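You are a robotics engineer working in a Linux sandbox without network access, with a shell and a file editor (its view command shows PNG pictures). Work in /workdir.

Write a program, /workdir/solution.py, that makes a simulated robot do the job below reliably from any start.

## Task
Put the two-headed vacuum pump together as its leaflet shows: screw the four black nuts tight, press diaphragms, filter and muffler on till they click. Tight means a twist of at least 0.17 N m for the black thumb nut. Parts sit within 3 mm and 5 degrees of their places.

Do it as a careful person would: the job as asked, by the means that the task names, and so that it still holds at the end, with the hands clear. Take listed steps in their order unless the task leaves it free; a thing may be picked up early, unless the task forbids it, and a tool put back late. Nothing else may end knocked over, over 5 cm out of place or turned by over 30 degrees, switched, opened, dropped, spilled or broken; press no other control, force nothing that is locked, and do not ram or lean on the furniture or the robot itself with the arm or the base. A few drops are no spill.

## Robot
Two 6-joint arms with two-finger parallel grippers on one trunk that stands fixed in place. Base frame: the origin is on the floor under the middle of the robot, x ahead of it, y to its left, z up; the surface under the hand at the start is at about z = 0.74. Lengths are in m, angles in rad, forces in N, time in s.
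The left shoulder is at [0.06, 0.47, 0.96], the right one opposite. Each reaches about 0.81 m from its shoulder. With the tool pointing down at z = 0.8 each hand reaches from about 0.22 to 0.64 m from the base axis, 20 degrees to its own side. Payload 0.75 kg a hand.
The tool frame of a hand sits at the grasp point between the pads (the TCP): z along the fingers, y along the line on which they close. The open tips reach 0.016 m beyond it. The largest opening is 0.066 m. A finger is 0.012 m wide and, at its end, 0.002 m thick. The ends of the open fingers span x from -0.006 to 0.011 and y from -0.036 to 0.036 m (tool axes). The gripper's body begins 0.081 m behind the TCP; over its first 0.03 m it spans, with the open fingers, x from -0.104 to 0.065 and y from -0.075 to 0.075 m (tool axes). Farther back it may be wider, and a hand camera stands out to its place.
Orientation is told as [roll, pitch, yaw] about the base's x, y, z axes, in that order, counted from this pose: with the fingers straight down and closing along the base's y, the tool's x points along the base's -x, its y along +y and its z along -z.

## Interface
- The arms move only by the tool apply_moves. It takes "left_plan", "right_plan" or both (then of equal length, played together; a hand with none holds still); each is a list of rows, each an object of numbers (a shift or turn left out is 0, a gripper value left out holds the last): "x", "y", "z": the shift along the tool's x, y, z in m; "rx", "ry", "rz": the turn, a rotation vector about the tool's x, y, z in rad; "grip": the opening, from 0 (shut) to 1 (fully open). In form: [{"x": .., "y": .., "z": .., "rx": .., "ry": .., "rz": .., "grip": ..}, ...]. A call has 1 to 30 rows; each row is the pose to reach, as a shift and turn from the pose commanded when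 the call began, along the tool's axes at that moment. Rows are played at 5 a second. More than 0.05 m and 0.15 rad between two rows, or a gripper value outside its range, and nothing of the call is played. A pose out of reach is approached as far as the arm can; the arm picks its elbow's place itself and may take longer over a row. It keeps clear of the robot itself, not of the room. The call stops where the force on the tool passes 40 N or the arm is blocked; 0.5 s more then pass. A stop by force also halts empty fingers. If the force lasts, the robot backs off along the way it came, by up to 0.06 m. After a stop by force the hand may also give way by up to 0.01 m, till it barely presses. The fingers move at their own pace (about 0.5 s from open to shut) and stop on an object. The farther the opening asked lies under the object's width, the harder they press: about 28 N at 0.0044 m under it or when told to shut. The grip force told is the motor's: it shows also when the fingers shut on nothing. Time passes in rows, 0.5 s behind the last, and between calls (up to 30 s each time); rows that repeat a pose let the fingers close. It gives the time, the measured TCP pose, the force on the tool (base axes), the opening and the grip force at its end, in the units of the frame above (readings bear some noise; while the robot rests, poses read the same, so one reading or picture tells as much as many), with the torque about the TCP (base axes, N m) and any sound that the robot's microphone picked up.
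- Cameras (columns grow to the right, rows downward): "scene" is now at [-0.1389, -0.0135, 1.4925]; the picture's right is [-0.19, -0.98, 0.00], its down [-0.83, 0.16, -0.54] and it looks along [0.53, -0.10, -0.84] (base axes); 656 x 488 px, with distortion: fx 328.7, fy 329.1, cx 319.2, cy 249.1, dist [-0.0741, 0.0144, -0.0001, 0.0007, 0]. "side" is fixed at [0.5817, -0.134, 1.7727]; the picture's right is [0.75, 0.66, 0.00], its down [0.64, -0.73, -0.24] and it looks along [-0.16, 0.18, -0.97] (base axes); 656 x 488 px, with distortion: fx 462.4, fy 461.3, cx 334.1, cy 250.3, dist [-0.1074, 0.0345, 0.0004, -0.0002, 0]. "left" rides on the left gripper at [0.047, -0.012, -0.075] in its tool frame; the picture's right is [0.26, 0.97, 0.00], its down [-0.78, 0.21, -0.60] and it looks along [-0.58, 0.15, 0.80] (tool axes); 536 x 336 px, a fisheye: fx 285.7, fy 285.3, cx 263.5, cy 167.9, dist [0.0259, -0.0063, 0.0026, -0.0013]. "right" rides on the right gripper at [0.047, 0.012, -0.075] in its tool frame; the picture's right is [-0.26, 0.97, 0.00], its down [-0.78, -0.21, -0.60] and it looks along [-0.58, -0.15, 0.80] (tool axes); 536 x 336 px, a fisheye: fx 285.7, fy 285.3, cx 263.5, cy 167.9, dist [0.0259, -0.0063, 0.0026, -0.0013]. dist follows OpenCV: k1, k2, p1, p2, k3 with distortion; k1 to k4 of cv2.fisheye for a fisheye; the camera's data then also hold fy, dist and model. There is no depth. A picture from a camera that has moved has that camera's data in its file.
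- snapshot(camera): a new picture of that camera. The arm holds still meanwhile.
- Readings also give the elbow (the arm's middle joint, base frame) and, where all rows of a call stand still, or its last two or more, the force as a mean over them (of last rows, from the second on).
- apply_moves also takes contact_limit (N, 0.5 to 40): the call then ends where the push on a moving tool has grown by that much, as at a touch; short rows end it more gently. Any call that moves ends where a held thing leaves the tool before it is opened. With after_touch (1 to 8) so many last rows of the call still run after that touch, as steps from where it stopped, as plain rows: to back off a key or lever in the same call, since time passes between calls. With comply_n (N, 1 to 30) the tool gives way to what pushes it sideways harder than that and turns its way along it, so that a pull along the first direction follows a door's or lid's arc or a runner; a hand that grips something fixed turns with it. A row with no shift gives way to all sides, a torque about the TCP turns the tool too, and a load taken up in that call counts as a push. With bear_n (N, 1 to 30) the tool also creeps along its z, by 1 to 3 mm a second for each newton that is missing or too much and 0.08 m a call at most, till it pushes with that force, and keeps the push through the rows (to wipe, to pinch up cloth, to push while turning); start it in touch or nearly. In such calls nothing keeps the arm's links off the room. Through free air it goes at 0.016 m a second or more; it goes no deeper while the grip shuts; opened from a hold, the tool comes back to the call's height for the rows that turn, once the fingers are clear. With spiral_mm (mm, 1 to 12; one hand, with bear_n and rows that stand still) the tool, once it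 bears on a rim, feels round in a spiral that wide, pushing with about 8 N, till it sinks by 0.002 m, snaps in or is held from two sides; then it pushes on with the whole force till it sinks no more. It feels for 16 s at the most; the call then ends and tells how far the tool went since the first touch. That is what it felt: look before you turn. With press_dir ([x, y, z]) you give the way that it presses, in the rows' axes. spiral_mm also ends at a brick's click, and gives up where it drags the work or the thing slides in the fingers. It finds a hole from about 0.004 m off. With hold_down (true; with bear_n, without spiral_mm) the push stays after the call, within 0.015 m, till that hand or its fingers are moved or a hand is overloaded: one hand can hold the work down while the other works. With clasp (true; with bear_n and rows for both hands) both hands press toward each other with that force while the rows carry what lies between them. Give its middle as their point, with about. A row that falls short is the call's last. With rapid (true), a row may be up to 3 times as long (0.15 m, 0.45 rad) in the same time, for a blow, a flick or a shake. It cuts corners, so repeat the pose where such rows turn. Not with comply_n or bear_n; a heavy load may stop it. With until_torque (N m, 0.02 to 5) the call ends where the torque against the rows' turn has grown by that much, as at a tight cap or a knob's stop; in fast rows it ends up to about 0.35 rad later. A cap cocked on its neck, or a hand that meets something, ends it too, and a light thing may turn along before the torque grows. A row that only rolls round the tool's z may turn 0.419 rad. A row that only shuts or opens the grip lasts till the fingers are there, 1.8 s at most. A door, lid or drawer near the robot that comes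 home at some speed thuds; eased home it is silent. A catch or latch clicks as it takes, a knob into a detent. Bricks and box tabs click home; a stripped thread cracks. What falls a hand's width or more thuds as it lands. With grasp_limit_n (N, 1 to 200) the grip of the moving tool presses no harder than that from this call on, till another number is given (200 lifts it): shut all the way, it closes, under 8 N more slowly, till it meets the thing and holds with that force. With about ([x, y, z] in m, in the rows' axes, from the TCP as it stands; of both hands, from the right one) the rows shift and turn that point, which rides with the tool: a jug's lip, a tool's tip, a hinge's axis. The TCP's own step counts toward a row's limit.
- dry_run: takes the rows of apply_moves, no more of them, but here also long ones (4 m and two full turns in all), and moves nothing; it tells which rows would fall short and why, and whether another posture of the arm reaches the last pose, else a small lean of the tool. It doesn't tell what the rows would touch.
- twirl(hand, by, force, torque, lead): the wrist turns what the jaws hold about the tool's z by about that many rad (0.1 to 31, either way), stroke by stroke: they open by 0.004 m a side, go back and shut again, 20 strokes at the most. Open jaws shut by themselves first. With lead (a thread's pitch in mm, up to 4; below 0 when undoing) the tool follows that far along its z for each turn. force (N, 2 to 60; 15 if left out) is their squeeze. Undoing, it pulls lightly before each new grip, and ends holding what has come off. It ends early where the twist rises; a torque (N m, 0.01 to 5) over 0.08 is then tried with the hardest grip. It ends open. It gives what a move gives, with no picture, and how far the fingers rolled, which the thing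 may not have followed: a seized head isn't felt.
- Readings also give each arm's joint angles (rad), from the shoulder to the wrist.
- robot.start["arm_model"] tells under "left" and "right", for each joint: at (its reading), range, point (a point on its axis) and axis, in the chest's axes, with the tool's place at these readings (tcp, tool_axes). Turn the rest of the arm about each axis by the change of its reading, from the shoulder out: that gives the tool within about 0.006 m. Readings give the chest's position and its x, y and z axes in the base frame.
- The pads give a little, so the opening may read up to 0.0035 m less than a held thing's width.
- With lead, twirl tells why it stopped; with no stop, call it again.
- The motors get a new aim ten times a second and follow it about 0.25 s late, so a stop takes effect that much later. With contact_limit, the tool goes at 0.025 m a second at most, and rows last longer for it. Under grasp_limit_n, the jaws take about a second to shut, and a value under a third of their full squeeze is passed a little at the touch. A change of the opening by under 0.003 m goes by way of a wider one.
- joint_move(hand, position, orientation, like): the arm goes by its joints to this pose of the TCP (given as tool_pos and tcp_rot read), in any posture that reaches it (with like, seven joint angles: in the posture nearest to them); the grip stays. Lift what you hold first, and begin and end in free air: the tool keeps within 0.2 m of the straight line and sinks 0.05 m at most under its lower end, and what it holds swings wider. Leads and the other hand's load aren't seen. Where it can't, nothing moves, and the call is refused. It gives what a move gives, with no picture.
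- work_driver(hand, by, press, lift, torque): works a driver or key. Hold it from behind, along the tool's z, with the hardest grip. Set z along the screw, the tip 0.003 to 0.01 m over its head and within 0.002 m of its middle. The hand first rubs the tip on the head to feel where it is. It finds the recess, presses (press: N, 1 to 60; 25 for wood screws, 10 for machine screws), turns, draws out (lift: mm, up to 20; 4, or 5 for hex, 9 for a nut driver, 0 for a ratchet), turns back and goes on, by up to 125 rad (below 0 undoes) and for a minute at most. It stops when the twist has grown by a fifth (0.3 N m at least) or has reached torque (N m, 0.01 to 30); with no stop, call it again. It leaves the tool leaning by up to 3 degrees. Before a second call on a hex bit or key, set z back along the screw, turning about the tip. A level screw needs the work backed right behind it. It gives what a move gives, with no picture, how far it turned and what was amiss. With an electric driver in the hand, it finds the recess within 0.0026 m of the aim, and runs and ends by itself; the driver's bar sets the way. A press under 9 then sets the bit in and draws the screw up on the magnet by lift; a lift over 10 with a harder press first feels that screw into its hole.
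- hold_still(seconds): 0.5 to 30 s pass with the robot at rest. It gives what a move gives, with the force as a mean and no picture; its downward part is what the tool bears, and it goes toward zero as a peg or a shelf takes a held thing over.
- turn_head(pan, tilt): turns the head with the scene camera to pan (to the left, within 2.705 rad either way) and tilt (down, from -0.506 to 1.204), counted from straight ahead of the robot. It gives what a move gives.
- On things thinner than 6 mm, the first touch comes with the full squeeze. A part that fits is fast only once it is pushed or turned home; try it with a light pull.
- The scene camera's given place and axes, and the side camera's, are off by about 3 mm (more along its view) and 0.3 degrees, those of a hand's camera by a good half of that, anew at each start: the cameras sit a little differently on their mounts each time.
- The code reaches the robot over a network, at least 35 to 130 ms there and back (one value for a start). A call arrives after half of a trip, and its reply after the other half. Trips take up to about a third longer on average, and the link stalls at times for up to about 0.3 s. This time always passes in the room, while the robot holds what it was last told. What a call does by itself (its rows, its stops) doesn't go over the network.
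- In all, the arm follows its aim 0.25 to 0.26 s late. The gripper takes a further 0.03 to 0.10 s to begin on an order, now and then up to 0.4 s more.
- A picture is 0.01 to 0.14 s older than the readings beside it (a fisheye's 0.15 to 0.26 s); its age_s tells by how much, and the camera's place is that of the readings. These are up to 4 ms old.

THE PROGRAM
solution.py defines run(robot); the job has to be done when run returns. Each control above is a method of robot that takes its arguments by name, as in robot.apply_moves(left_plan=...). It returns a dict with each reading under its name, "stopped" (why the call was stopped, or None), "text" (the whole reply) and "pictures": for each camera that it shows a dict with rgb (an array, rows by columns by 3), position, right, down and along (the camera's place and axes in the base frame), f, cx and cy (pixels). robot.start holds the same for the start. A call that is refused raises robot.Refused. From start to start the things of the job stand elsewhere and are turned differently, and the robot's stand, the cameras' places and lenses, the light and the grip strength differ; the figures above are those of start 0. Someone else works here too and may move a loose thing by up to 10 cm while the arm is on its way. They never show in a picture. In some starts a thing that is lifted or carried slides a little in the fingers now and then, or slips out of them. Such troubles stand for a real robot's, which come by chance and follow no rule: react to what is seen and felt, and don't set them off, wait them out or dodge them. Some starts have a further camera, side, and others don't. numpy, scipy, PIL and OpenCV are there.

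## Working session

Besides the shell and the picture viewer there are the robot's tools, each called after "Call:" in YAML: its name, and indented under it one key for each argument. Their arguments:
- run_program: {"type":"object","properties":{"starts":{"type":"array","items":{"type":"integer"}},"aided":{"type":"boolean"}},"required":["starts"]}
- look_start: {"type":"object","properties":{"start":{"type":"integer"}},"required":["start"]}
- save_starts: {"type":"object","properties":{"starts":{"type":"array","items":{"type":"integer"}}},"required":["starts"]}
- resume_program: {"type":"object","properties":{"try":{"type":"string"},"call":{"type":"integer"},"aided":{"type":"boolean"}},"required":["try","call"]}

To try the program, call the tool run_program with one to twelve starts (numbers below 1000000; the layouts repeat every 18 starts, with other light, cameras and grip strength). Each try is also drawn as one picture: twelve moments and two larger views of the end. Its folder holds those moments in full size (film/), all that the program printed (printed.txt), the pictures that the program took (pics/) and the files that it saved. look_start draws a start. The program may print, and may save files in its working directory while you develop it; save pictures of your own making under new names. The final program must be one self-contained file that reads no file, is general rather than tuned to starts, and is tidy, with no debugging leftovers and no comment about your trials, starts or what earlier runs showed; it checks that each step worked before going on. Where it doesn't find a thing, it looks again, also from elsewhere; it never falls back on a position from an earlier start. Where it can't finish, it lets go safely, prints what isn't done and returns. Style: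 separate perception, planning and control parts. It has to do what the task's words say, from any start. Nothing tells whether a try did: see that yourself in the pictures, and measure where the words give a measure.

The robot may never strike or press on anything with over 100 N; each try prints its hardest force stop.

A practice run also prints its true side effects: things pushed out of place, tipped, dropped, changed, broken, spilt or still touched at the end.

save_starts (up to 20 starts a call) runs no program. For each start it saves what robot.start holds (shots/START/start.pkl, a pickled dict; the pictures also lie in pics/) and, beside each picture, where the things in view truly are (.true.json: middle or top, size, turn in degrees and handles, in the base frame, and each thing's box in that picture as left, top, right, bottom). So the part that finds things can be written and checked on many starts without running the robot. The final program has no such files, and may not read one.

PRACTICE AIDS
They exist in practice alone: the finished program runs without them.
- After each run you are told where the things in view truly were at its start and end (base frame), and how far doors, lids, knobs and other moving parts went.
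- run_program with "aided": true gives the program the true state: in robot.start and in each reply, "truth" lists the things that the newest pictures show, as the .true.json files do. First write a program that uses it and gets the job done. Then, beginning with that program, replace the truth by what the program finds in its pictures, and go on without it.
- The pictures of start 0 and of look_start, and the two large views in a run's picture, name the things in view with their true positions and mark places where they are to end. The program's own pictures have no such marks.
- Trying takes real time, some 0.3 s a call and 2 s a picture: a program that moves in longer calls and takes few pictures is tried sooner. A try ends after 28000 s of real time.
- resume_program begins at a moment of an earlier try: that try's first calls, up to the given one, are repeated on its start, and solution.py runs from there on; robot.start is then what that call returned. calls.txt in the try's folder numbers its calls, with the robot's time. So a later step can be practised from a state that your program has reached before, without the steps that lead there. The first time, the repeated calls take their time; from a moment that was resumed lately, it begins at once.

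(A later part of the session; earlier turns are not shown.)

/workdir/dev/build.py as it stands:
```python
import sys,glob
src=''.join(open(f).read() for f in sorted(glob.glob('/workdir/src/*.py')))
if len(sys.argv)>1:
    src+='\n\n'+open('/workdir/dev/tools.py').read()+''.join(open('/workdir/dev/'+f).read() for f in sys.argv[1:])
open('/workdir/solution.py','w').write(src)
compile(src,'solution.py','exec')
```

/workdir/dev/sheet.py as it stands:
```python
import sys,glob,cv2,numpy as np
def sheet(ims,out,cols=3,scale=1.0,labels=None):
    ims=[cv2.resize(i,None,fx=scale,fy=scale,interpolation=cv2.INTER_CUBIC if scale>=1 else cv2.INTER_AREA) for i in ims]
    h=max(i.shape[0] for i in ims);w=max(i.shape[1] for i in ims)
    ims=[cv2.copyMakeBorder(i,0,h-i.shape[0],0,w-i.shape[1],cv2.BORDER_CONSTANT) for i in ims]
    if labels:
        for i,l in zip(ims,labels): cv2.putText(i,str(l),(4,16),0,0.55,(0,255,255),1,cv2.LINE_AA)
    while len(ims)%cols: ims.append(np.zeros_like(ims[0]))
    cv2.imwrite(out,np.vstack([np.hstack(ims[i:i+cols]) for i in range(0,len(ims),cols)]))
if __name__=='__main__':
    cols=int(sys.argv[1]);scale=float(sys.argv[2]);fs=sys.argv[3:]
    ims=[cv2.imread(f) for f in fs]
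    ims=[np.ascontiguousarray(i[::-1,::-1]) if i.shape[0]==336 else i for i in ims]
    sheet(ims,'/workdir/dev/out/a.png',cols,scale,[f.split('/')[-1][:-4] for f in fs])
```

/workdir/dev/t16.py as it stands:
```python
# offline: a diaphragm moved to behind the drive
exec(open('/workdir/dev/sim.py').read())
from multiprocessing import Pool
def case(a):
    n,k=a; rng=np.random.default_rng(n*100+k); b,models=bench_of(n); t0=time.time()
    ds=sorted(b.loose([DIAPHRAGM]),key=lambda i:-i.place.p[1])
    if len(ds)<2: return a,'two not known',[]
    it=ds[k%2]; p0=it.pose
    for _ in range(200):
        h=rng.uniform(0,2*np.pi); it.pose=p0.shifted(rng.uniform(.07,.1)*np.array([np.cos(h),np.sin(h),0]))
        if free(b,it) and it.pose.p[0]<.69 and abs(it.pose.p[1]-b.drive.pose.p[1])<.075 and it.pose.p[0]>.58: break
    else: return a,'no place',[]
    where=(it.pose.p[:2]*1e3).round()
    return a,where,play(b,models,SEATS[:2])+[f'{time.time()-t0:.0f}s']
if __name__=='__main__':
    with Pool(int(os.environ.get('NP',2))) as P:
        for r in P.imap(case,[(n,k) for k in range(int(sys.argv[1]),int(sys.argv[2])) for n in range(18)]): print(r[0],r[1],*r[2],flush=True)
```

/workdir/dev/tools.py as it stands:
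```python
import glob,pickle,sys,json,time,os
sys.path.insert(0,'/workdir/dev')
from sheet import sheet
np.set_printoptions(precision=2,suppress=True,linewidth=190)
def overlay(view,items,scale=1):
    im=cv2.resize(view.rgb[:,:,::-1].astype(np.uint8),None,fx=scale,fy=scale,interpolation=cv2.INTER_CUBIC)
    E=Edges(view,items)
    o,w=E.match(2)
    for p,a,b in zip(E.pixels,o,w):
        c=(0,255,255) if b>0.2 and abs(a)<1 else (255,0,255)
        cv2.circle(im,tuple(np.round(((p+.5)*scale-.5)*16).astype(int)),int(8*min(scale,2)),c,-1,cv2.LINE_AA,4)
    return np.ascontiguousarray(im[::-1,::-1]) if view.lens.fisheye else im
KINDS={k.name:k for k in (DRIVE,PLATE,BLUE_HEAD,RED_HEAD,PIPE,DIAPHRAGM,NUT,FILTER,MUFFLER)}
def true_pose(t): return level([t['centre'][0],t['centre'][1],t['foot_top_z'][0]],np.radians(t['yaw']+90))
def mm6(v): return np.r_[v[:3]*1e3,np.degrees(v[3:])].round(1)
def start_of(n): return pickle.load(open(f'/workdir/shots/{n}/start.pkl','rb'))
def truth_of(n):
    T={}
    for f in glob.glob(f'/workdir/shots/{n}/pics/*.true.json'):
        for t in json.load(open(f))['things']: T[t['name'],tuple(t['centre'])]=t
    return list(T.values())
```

Call:
run_program:
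  starts: [0,10,13,18,28,31]
  aided: true

```text
start 0: the program ran to its end; ended at 141 s after 74 calls; force stops 0; side effects: none; picture: runs/048_start0/film.png
truly, at the start (base frame, m): valve plate middle [0.576, 0.18, 0.745], turned -80.0 degrees; blue pump head middle [0.501, -0.281, 0.752], turned -69.0 degrees; valve plate middle [0.539, -0.185, 0.745], turned -87.0 degrees; red pump head middle [0.451, 0.224, 0.752], turned -92.0 degrees; link pipe middle [0.443, -0.018, 0.753], turned -90.0 degrees; pump diaphragm middle [0.668, 0.145, 0.747], turned -90.0 degrees; black thumb nut middle [0.367, 0.07, 0.747], turned -114.0 degrees; black thumb nut middle [0.449, 0.145, 0.747], turned -57.0 degrees; pump diaphragm middle [0.662, -0.094, 0.747], turned -116.0 degrees; black thumb nut middle [0.361, -0.104, 0.747], turned -77.0 degrees; black thumb nut middle [0.425, -0.155, 0.747], turned -90.0 degrees; inlet filter middle [0.649, -0.21, 0.76], turned -104.0 degrees; exhaust muffler middle [0.664, 0.228, 0.755], turned -58.0 degrees; pump drive middle [0.54, -0.025, 0.79], turned -90.0 degrees
truly, at the end (base frame, m): valve plate middle [0.576, 0.18, 0.745], turned -80.0 degrees; blue pump head middle [0.501, -0.281, 0.752], turned -69.0 degrees; valve plate middle [0.539, -0.185, 0.745], turned -87.0 degrees; red pump head middle [0.451, 0.224, 0.752], turned -92.0 degrees; link pipe middle [0.443, -0.018, 0.753], turned -90.0 degrees; pump diaphragm middle [0.668, 0.145, 0.747], turned -90.0 degrees; black thumb nut middle [0.367, 0.07, 0.747], turned -114.0 degrees; black thumb nut middle [0.449, 0.145, 0.747], turned -57.0 degrees; pump diaphragm middle [0.522, -0.067, 0.808], turned -94.0 degrees; black thumb nut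 middle [0.361, -0.104, 0.747], turned -77.0 degrees; black thumb nut middle [0.425, -0.155, 0.747], turned -90.0 degrees; inlet filter middle [0.649, -0.21, 0.76], turned -104.0 degrees; exhaust muffler middle [0.664, 0.228, 0.755], turned -58.0 degrees; ejector silencer middle [0.43, -0.575, 0.754], turned -90.0 degrees; cup stem middle [0.56, -0.445, 0.769], turned 90.0 degrees; cup stem middle [0.56, -0.485, 0.769], turned 90.0 degrees
Not done: left diaphragm, right valve plate, left valve plate, red head, blue head, far left nut, near left nut, far right nut, near right nut, link pipe, inlet filter, exhaust muffler.
END calls 74 t 141.4 cpu 36.151110483

start 10: the program ran to its end; ended at 132 s after 76 calls; force stops 1, the hardest at 40 N; side effects: none; picture: runs/048_start10/film.png
truly, at the start (base frame, m): valve plate middle [0.55, 0.144, 0.745], turned -88.0 degrees; blue pump head middle [0.58, -0.322, 0.752], turned -121.0 degrees; valve plate middle [0.525, -0.192, 0.745], turned -87.0 degrees; red pump head middle [0.531, 0.235, 0.752], turned -79.0 degrees; link pipe middle [0.434, -0.031, 0.753], turned -68.0 degrees; pump diaphragm middle [0.655, 0.157, 0.747], turned -98.0 degrees; black thumb nut middle [0.377, 0.088, 0.747], turned -95.0 degrees; black thumb nut middle [0.308, 0.01, 0.747], turned -52.0 degrees; pump diaphragm middle [0.648, -0.097, 0.747], turned -96.0 degrees; black thumb nut middle [0.364, -0.028, 0.747], turned -112.0 degrees; black thumb nut middle [0.411, -0.232, 0.747], turned -106.0 degrees; inlet filter middle [0.735, -0.266, 0.76], turned -95.0 degrees; exhaust muffler middle [0.632, 0.268, 0.755], turned -82.0 degrees; pump drive middle [0.54, -0.025, 0.79], turned -90.0 degrees
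truly, at the end (base frame, m): valve plate middle [0.55, 0.144, 0.745], turned -88.0 degrees; blue pump head middle [0.58, -0.322, 0.752], turned -121.0 degrees; valve plate middle [0.525, -0.192, 0.745], turned -87.0 degrees; red pump head middle [0.531, 0.235, 0.752], turned -79.0 degrees; link pipe middle [0.434, -0.031, 0.753], turned -68.0 degrees; pump diaphragm middle [0.655, 0.157, 0.747], turned -98.0 degrees; black thumb nut middle [0.377, 0.088, 0.747], turned -95.0 degrees; black thumb nut middle [0.308, 0.01, 0.747], turned -52.0 degrees; pump diaphragm middle [0.53, -0.086, 0.808], turned -82.0 degrees; black thumb nut middle [0.364, -0.028, 0.747], turned -112.0 degrees; black thumb nut middle [0.411, -0.232, 0.747], turned -106.0 degrees; inlet filter middle [0.735, -0.266, 0.76], turned -95.0 degrees; exhaust muffler middle [0.632, 0.268, 0.755], turned -82.0 degrees; ejector silencer middle [0.43, -0.575, 0.754], turned -90.0 degrees; cup stem middle [0.56, -0.445, 0.769], turned 90.0 degrees; cup stem middle [0.56, -0.485, 0.769], turned 90.0 degrees
Not done: left diaphragm, right valve plate, left valve plate, red head, blue head, far left nut, near left nut, far right nut, near right nut, link pipe, inlet filter, exhaust muffler.
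END calls 76 t 131.6 cpu 28.306061242

start 13: the program ran to its end; ended at 130 s after 75 calls; force stops 0; side effects: none; picture: runs/048_start13/film.png
truly, at the start (base frame, m): valve plate middle [0.531, 0.134, 0.745], turned -88.0 degrees; blue pump head middle [0.543, -0.291, 0.752], turned -120.0 degrees; valve plate middle [0.552, -0.192, 0.745], turned -83.0 degrees; red pump head middle [0.574, 0.224, 0.752], turned -102.0 degrees; link pipe middle [0.442, -0.018, 0.753], turned -75.0 degrees; pump diaphragm middle [0.642, 0.139, 0.747], turned -74.0 degrees; black thumb nut middle [0.339, -0.027, 0.747], turned -80.0 degrees; black thumb nut middle [0.326, 0.066, 0.747], turned -106.0 degrees; pump diaphragm middle [0.633, -0.103, 0.747], turned -92.0 degrees; black thumb nut middle [0.384, -0.145, 0.747], turned -105.0 degrees; black thumb nut middle [0.363, -0.084, 0.747], turned -84.0 degrees; inlet filter middle [0.662, -0.223, 0.76], turned -86.0 degrees; exhaust muffler middle [0.695, 0.259, 0.755], turned -93.0 degrees; pump drive middle [0.54, -0.025, 0.79], turned -90.0 degrees
truly, at the end (base frame, m): valve plate middle [0.531, 0.134, 0.745], turned -88.0 degrees; blue pump head middle [0.543, -0.291, 0.752], turned -120.0 degrees; valve plate middle [0.552, -0.192, 0.745], turned -83.0 degrees; red pump head middle [0.574, 0.224, 0.752], turned -102.0 degrees; link pipe middle [0.442, -0.018, 0.753], turned -75.0 degrees; pump diaphragm middle [0.642, 0.139, 0.747], turned -74.0 degrees; black thumb nut middle [0.339, -0.027, 0.747], turned -80.0 degrees; black thumb nut middle [0.326, 0.066, 0.747], turned -106.0 degrees; pump diaphragm middle [0.527, -0.082, 0.808], turned -86.0 degrees; black thumb nut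 middle [0.384, -0.145, 0.747], turned -105.0 degrees; black thumb nut middle [0.363, -0.084, 0.747], turned -84.0 degrees; inlet filter middle [0.662, -0.223, 0.76], turned -86.0 degrees; exhaust muffler middle [0.695, 0.259, 0.755], turned -93.0 degrees; ejector silencer middle [0.43, -0.575, 0.754], turned -90.0 degrees; cup stem middle [0.56, -0.445, 0.769], turned 90.0 degrees; cup stem middle [0.56, -0.485, 0.769], turned 90.0 degrees
Not done: left diaphragm, right valve plate, left valve plate, red head, blue head, far left nut, near left nut, far right nut, near right nut, link pipe, inlet filter, exhaust muffler.
END calls 75 t 129.7 cpu 23.081756562

start 18: the program ran to its end; ended at 139 s after 73 calls; force stops 0; side effects: none; picture: runs/048_start18/film.png
truly, at the start (base frame, m): valve plate middle [0.576, 0.18, 0.745], turned -80.0 degrees; blue pump head middle [0.501, -0.281, 0.752], turned -69.0 degrees; valve plate middle [0.539, -0.185, 0.745], turned -87.0 degrees; red pump head middle [0.451, 0.224, 0.752], turned -92.0 degrees; link pipe middle [0.443, -0.018, 0.753], turned -90.0 degrees; pump diaphragm middle [0.668, 0.145, 0.747], turned -90.0 degrees; black thumb nut middle [0.367, 0.07, 0.747], turned -114.0 degrees; black thumb nut middle [0.449, 0.145, 0.747], turned -57.0 degrees; pump diaphragm middle [0.662, -0.094, 0.747], turned -116.0 degrees; black thumb nut middle [0.361, -0.104, 0.747], turned -77.0 degrees; black thumb nut middle [0.425, -0.155, 0.747], turned -90.0 degrees; inlet filter middle [0.649, -0.21, 0.76], turned -104.0 degrees; exhaust muffler middle [0.664, 0.228, 0.755], turned -58.0 degrees; pump drive middle [0.54, -0.025, 0.79], turned -90.0 degrees
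truly, at the end (base frame, m): valve plate middle [0.576, 0.18, 0.745], turned -80.0 degrees; blue pump head middle [0.501, -0.281, 0.752], turned -69.0 degrees; valve plate middle [0.539, -0.185, 0.745], turned -87.0 degrees; red pump head middle [0.451, 0.224, 0.752], turned -92.0 degrees; link pipe middle [0.443, -0.018, 0.753], turned -90.0 degrees; pump diaphragm middle [0.668, 0.145, 0.747], turned -90.0 degrees; black thumb nut middle [0.367, 0.07, 0.747], turned -114.0 degrees; black thumb nut middle [0.449, 0.145, 0.747], turned -57.0 degrees; pump diaphragm middle [0.527, -0.065, 0.808], turned -95.0 degrees; black thumb nut middle [0.361, -0.104, 0.747], turned -77.0 degrees; black thumb nut middle [0.425, -0.155, 0.747], turned -90.0 degrees; inlet filter middle [0.649, -0.21, 0.76], turned -104.0 degrees; exhaust muffler middle [0.664, 0.228, 0.755], turned -58.0 degrees; cup stem middle [0.56, -0.445, 0.769], turned 90.0 degrees; ejector silencer middle [0.43, -0.575, 0.754], turned -90.0 degrees; cup stem middle [0.56, -0.485, 0.769], turned 90.0 degrees
Not done: left diaphragm, right valve plate, left valve plate, red head, blue head, far left nut, near left nut, far right nut, near right nut, link pipe, inlet filter, exhaust muffler.
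END calls 73 t 138.5 cpu 37.522485191

start 28: the program ran to its end; ended at 136 s after 70 calls; force stops 1, the hardest at 40 N; side effects: none; picture: runs/048_start28/film.png
truly, at the start (base frame, m): valve plate middle [0.55, 0.144, 0.745], turned -88.0 degrees; blue pump head middle [0.58, -0.322, 0.752], turned -121.0 degrees; valve plate middle [0.525, -0.192, 0.745], turned -87.0 degrees; red pump head middle [0.531, 0.235, 0.752], turned -79.0 degrees; link pipe middle [0.434, -0.031, 0.753], turned -68.0 degrees; pump diaphragm middle [0.655, 0.157, 0.747], turned -98.0 degrees; black thumb nut middle [0.377, 0.088, 0.747], turned -95.0 degrees; black thumb nut middle [0.308, 0.01, 0.747], turned -52.0 degrees; pump diaphragm middle [0.648, -0.097, 0.747], turned -96.0 degrees; black thumb nut middle [0.364, -0.028, 0.747], turned -112.0 degrees; black thumb nut middle [0.411, -0.232, 0.747], turned -106.0 degrees; inlet filter middle [0.735, -0.266, 0.76], turned -95.0 degrees; exhaust muffler middle [0.632, 0.268, 0.755], turned -82.0 degrees; pump drive middle [0.54, -0.025, 0.79], turned -90.0 degrees
truly, at the end (base frame, m): valve plate middle [0.55, 0.144, 0.745], turned -88.0 degrees; blue pump head middle [0.58, -0.322, 0.752], turned -121.0 degrees; valve plate middle [0.525, -0.192, 0.745], turned -87.0 degrees; red pump head middle [0.531, 0.235, 0.752], turned -79.0 degrees; link pipe middle [0.434, -0.031, 0.753], turned -68.0 degrees; pump diaphragm middle [0.655, 0.157, 0.747], turned -98.0 degrees; black thumb nut middle [0.377, 0.088, 0.747], turned -95.0 degrees; black thumb nut middle [0.308, 0.01, 0.747], turned -52.0 degrees; pump diaphragm middle [0.535, -0.09, 0.808], turned -85.0 degrees; black thumb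 nut middle [0.364, -0.028, 0.747], turned -112.0 degrees; black thumb nut middle [0.411, -0.232, 0.747], turned -106.0 degrees; inlet filter middle [0.735, -0.266, 0.76], turned -95.0 degrees; exhaust muffler middle [0.632, 0.268, 0.755], turned -82.0 degrees; ejector silencer middle [0.43, -0.575, 0.754], turned -90.0 degrees; cup stem middle [0.56, -0.445, 0.769], turned 90.0 degrees; cup stem middle [0.56, -0.485, 0.769], turned 90.0 degrees
Not done: left diaphragm, right valve plate, left valve plate, red head, blue head, far left nut, near left nut, far right nut, near right nut, link pipe, inlet filter, exhaust muffler.
END calls 70 t 135.5 cpu 36.809697782

start 31: the program ran to its end; ended at 128 s after 72 calls; force stops 0; side effects: none; picture: runs/048_start31/film.png
truly, at the start (base frame, m): valve plate middle [0.531, 0.133, 0.745], turned -88.0 degrees; blue pump head middle [0.543, -0.291, 0.752], turned -120.0 degrees; valve plate middle [0.552, -0.193, 0.745], turned -83.0 degrees; red pump head middle [0.575, 0.224, 0.752], turned -102.0 degrees; link pipe middle [0.442, -0.018, 0.753], turned -75.0 degrees; pump diaphragm middle [0.642, 0.139, 0.747], turned -74.0 degrees; black thumb nut middle [0.339, -0.028, 0.747], turned -80.0 degrees; black thumb nut middle [0.326, 0.066, 0.747], turned -106.0 degrees; pump diaphragm middle [0.633, -0.103, 0.747], turned -92.0 degrees; black thumb nut middle [0.384, -0.145, 0.747], turned -105.0 degrees; black thumb nut middle [0.362, -0.084, 0.747], turned -84.0 degrees; inlet filter middle [0.662, -0.223, 0.76], turned -86.0 degrees; exhaust muffler middle [0.695, 0.259, 0.755], turned -93.0 degrees; pump drive middle [0.54, -0.025, 0.79], turned -90.0 degrees
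truly, at the end (base frame, m): valve plate middle [0.531, 0.133, 0.745], turned -88.0 degrees; blue pump head middle [0.543, -0.291, 0.752], turned -120.0 degrees; valve plate middle [0.552, -0.193, 0.745], turned -83.0 degrees; red pump head middle [0.575, 0.224, 0.752], turned -102.0 degrees; link pipe middle [0.442, -0.018, 0.753], turned -75.0 degrees; pump diaphragm middle [0.642, 0.139, 0.747], turned -74.0 degrees; black thumb nut middle [0.339, -0.028, 0.747], turned -80.0 degrees; black thumb nut middle [0.326, 0.066, 0.747], turned -106.0 degrees; pump diaphragm middle [0.526, -0.082, 0.808], turned -83.0 degrees; black thumb nut middle [0.384, -0.145, 0.747], turned -105.0 degrees; black thumb nut middle [0.362, -0.084, 0.747], turned -84.0 degrees; inlet filter middle [0.662, -0.223, 0.76], turned -86.0 degrees; exhaust muffler middle [0.695, 0.259, 0.755], turned -93.0 degrees; cup stem middle [0.56, -0.445, 0.769], turned 90.0 degrees; ejector silencer middle [0.43, -0.575, 0.754], turned -90.0 degrees; cup stem middle [0.56, -0.485, 0.769], turned 90.0 degrees
Not done: left diaphragm, right valve plate, left valve plate, red head, blue head, far left nut, near left nut, far right nut, near right nut, link pipe, inlet filter, exhaust muffler.
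END calls 72 t 128.0 cpu 26.657466
```

```bash
cd /workdir; for r in runs/048_*; do echo $r; grep -E "SHIFT|SEEK|CHECKP|again" $r/log.txt | cut -c1-170;  done; grep -A8 "SHIFT step" runs/048_start18/log.txt | grep -E "look" | cut -c1-150
```

```text
runs/048_start0
== CHECKPOINT 20 t36.6 cpu23 wall80 right diaphragm: pump drive from [540. -17.] L cost 12 tilt 48 hold 0 to [533.  18. 740.]
SHIFT want [-7. 35.  0.] left est [540. -17. 740.] [([0.54, -0.025], 0.0, 0)]
SHIFT step F [ 12. -30. -15.] [ 7.9  8.5 -0.7] lean 0.7 yaw -1.4  lead [-51. -40.  10.   7.  27.  23.]
SHIFT step F [ -3. -27.  -1.] [ 7.1  5.5 -0.6] lean 0.9 yaw -1.7  lead [-68. -40.  11.   0.  16.  20.]
SHIFT step F [-14. -20.   6.] [ 7.   5.8 -0.7] lean 0.8 yaw -1.8  lead [-85.  -8.  12.  -8.   6.  16.]
SHIFT done left [7.5 6.9 0. ] est [526.  11. 740.] -2.5 [([0.526, 0.003], -3.0, 0)]
== CHECKPOINT 43 t84.2 cpu35 wall142 right diaphragm: pump diaphragm from [662. -85.] R cost 15 tilt 40 hold 0 to [523. -59. 802.]
== CHECKPOINT 72 t135.7 cpu36 wall211 secure right diaphragm
runs/048_start10
== CHECKPOINT 20 t34.5 cpu17 wall72 right diaphragm: pump drive from [549. -30.] L cost 12 tilt 48 hold 0 to [536.  -9. 740.]
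SHIFT want [-14.  21.   0.] left est [549. -30. 740.] [([0.54, -0.025], 0.0, 0)]
SHIFT step F [-16.  23.   4.] [-4.5 12.   0.6] lean 0.5 yaw -0.4 STOP lead [ 0. -5. -1.  0.  0.  0.]
SHIFT done left [-4.4 11.7  0. ] est [540. -21. 740.] -0.5 [([0.531, -0.016], -1.0, 0)]
== CHECKPOINT 45 t78.0 cpu27 wall124 right diaphragm: pump diaphragm from [ 656. -102.] R cost 13 tilt 40 hold 0 to [539. -91. 802.]
== CHECKPOINT 74 t125.5 cpu28 wall191 secure right diaphragm
runs/048_start13
== CHECKPOINT 21 t36.5 cpu19 wall65 right diaphragm: pump drive from [546. -18.] L cost 12 tilt 48 hold 0 to [533.  -4. 740.]
SHIFT want [-14.  14.   0.] left est [546. -18. 740.] [([0.54, -0.025], 0.0, 0)]
SHIFT step F [ 20. -27.  -5.] [ 1.8  3.  -0.8] lean 0.4 yaw 0.4  lead [ -6. -43.  14.  19.  15.  -2.]
SHIFT done left [-0.4  1.9  0. ] est [533.  -6. 740.] 0.4 [([0.527, -0.012], 0.0, 0)]
== CHECKPOINT 45 t82.4 cpu21 wall114 right diaphragm: pump diaphragm from [639. -96.] R cost 10 tilt 36 hold 0 to [534. -76. 802.]
== CHECKPOINT 73 t124.0 cpu23 wall176 secure right diaphragm
runs/048_start18
== CHECKPOINT 21 t36.5 cpu25 wall86 right diaphragm: pump drive from [532. -23.] L cost 12 tilt 48 hold 0 to [532.  12. 740.]
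SHIFT want [-0. 35.  0.] left est [532. -23. 740.] [([0.54, -0.025], 0.0, 0)]
SHIFT step F [  5. -28.  -9.] [ 8.3 10.  -0.1] lean 1.0 yaw -2.3  lead [-61. -45.  16.  -2.  26.  30.]
SHIFT step F [  0. -30.  -8.] [7.5 4.1 0. ] lean 1.2 yaw -2.8  lead [-75. -41.   8.  -2.  22.  27.]
SHIFT step F [-28.  -2.  12.] [7.  4.2 0.3] lean 1.1 yaw -2.8  lead [-90.   5.  -7.  -9.  14.  22.]
SHIFT done left [8.8 4.8 0. ] est [523.   7. 740.] -3.7 [([0.531, 0.005], -3.0, 0)]
== CHECKPOINT 44 t85.7 cpu36 wall147 right diaphragm: pump diaphragm from [654. -92.] R cost 14 tilt 40 hold 0 to [519. -63. 802.]
== CHECKPOINT 71 t132.7 cpu38 wall209 secure right diaphragm
runs/048_start28
== CHECKPOINT 20 t34.8 cpu26 wall81 right diaphragm: pump drive from [544. -23.] L cost 13 tilt 48 hold 0 to [531.   5. 740.]
SHIFT want [-14.  28.   0.] left est [544. -23. 740.] [([0.54, -0.025], 0.0, 0)]
SHIFT step F [-12.  20.   3.] [-9.2 24.2 -0.2] lean 0.1 yaw -0.8 STOP lead [ 0. -5. -0.  0.  0.  0.]
SHIFT done left [-9.6 23.   0. ] est [540. -18. 740.] -0.8 [([0.536, -0.02], 0.0, 0)]
== CHECKPOINT 42 t84.3 cpu35 wall140 right diaphragm: pump diaphragm from [651. -95.] R cost 17 tilt 44 hold 0 to [539. -88. 802.]
== CHECKPOINT 68 t129.2 cpu37 wall202 secure right diaphragm
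runs/048_start31
== CHECKPOINT 21 t36.0 cpu22 wall67 right diaphragm: pump drive from [538. -28.] L cost 12 tilt 48 hold 0 to [525. -14. 740.]
SHIFT want [-14.  14.   0.] left est [538. -28. 740.] [([0.54, -0.025], 0.0, 0)]
SHIFT step F [ 21. -27.  -9.] [ 1.3  2.5 -0.4] lean 0.4 yaw -0.1  lead [ -3. -43.  17.   8.  13.  12.]
SHIFT done left [0.6 1.2 0. ] est [524. -15. 740.] -0.1 [([0.526, -0.012], 0.0, 0)]
== CHECKPOINT 42 t81.5 cpu25 wall114 right diaphragm: pump diaphragm from [ 630. -105.] R cost 9 tilt 32 hold 0 to [524. -85. 802.]
== CHECKPOINT 70 t122.4 cpu27 wall176 secure right diaphragm
 overlook v0038 [(' drive', 524.0, 7.0), (' plate', 530.0, -183.0), (' plate', 569.0, 182.0), ('p head', 491.0, -279.0), ('p head', 444.0, 226.0), ('k
 look v0040 t79.6 l B0.90 jump [ 0.  -0.2 -0.1  0.1  0.1 -0. ] 
 look v0042 t82.1 l B0.82 jump [-0.5 -0.1 -0.6  0.  -0.   0.1] 
 look v0044 t85.7 l B0.83 jump [ 0.  -0.2  0.5  0.   0.  -0.1] 
 look v0048 t103.5 r B0.78 jump [ 0.6 -0.7  0.4 -0.  -0.2  0. ] 
```

```bash
cd /workdir; cp solution_safe043.py solution.py; export OMP_NUM_THREADS=1 OPENBLAS_NUM_THREADS=1; awk 'length>120 {print FILENAME": "FNR}' src/*.py; (python3 dev/t16.py 0 2 > dev/out/t16_new.txt 2>&1 &) ; sleep 560; cat dev/out/t16_new.txt
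```

```text
(0, 0) [644.  50.] SHIFT[-14. -14.] relay-diapL27 diapL6 SHIFT[ 0. 35.] diapR14 51s
(1, 0) [639.  42.] SHIFT[-21. -28.] diapL21 diapR9 30s
(2, 0) [654.  46.] RAKE-pipeL14[669. 164.] diapL8 diapR6 16s
(3, 0) [663.   8.] relay-pipeR28 RAKE-pipeL21[648. 126.] diapL8 diapR6 80s
(4, 0) no place
(5, 0) [646.  49.] SHIFT[-21.  -7.] relay-diapL33 diapL5 diapR3 40s
(6, 0) no place
(7, 0) [649.  42.] RAKE-pipeL14[635. 120.] diapL7 diapR6 19s
(8, 0) [637.  14.] RAKE-pipeL23[637. 112.] diapL8 diapR7 22s
(9, 0) [654.  34.] RAKE-pipeL20[639. 112.] diapL8 diapR18 26s
(10, 0) no place
(11, 0) [656.  32.] RAKE-pipeL15[641. 110.] diapL8 diapR8 15s
(12, 0) no place
(13, 0) [679.  49.] RAKE-pipeL16[636. 108.] diapL8 SHIFT[-14.  14.] diapR10 23s
(14, 0) [656.  13.] RAKE-pipeL23[641. 131.] diapL7 diapR9 15s
(15, 0) [652.  48.] SHIFT[-21. -21.] relay-diapL32 diapL6 diapR7 41s
(16, 0) [665. -11.] relay-pipeL37 RAKE-pipeL28[650. 127.] diapL8 diapR7 64s
(17, 0) [654.  12.] RAKE-pipeL34[668. 110.] diapL11 diapR7 16s
(0, 1) [631. -17.] diapL9 relay-pipeR16 SHIFT[-28.  14.] RAKE-pipeR19[ 631. -115.] diapR8 105s
(1, 1) [653. -59.] diapL11 RAKE-pipeR16[ 653. -157.] diapR7 19s
(2, 1) no place
(3, 1) no place
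(4, 1) [638. -48.] diapL8 RAKE-pipeR27[ 667. -166.] diapR8 22s
(5, 1) no place
(6, 1) [657. -99.] diapL6 SHIFT[-21.  28.] diapR11 31s
(7, 1) no place
(8, 1) [635. -95.] diapL8 SHIFT[-28.  14.] diapR11 25s
(9, 1) [622. -35.] diapL8 SHIFT[-28.  -7.] relay-pipeL39 RAKE-pipeL31[622.  83.] relay-diapL15 diapR3 152s
(10, 1) [685.  -9.] diapL7 relay-pipeL38 RAKE-pipeL30[640. 110.] relay-diapL15 diapR4 71s
(11, 1) [668. -84.] diapL11 RAKE-pipeR16[ 668. -162.] diapR8 19s
(12, 1) [669. -93.] diapL6 SHIFT[ 0. 28.] diapR21 29s
(13, 1) [660. -37.] diapL7 relay-pipeR33 RAKE-pipeR26[ 645. -155.] diapR7 57s
(14, 1) [656. -37.] diapL10 RAKE-pipeR33[ 656. -155.] diapR7 14s
(15, 1) [624. -84.] diapL9 SHIFT[-28.  14.] diapR11 32s
(16, 1) no place
(17, 1) [633. -86.] diapL14 SHIFT[-28.  21.] diapR12 29s
```

```bash
cd /workdir; python3 dev/build.py; cp -r src src_run049; cp solution.py solution_049.py; python3 -m pyflakes solution.py 2>&1 | head; wc -l solution.py
```

```text
python3.13: No module named pyflakes
2331 solution.py
```

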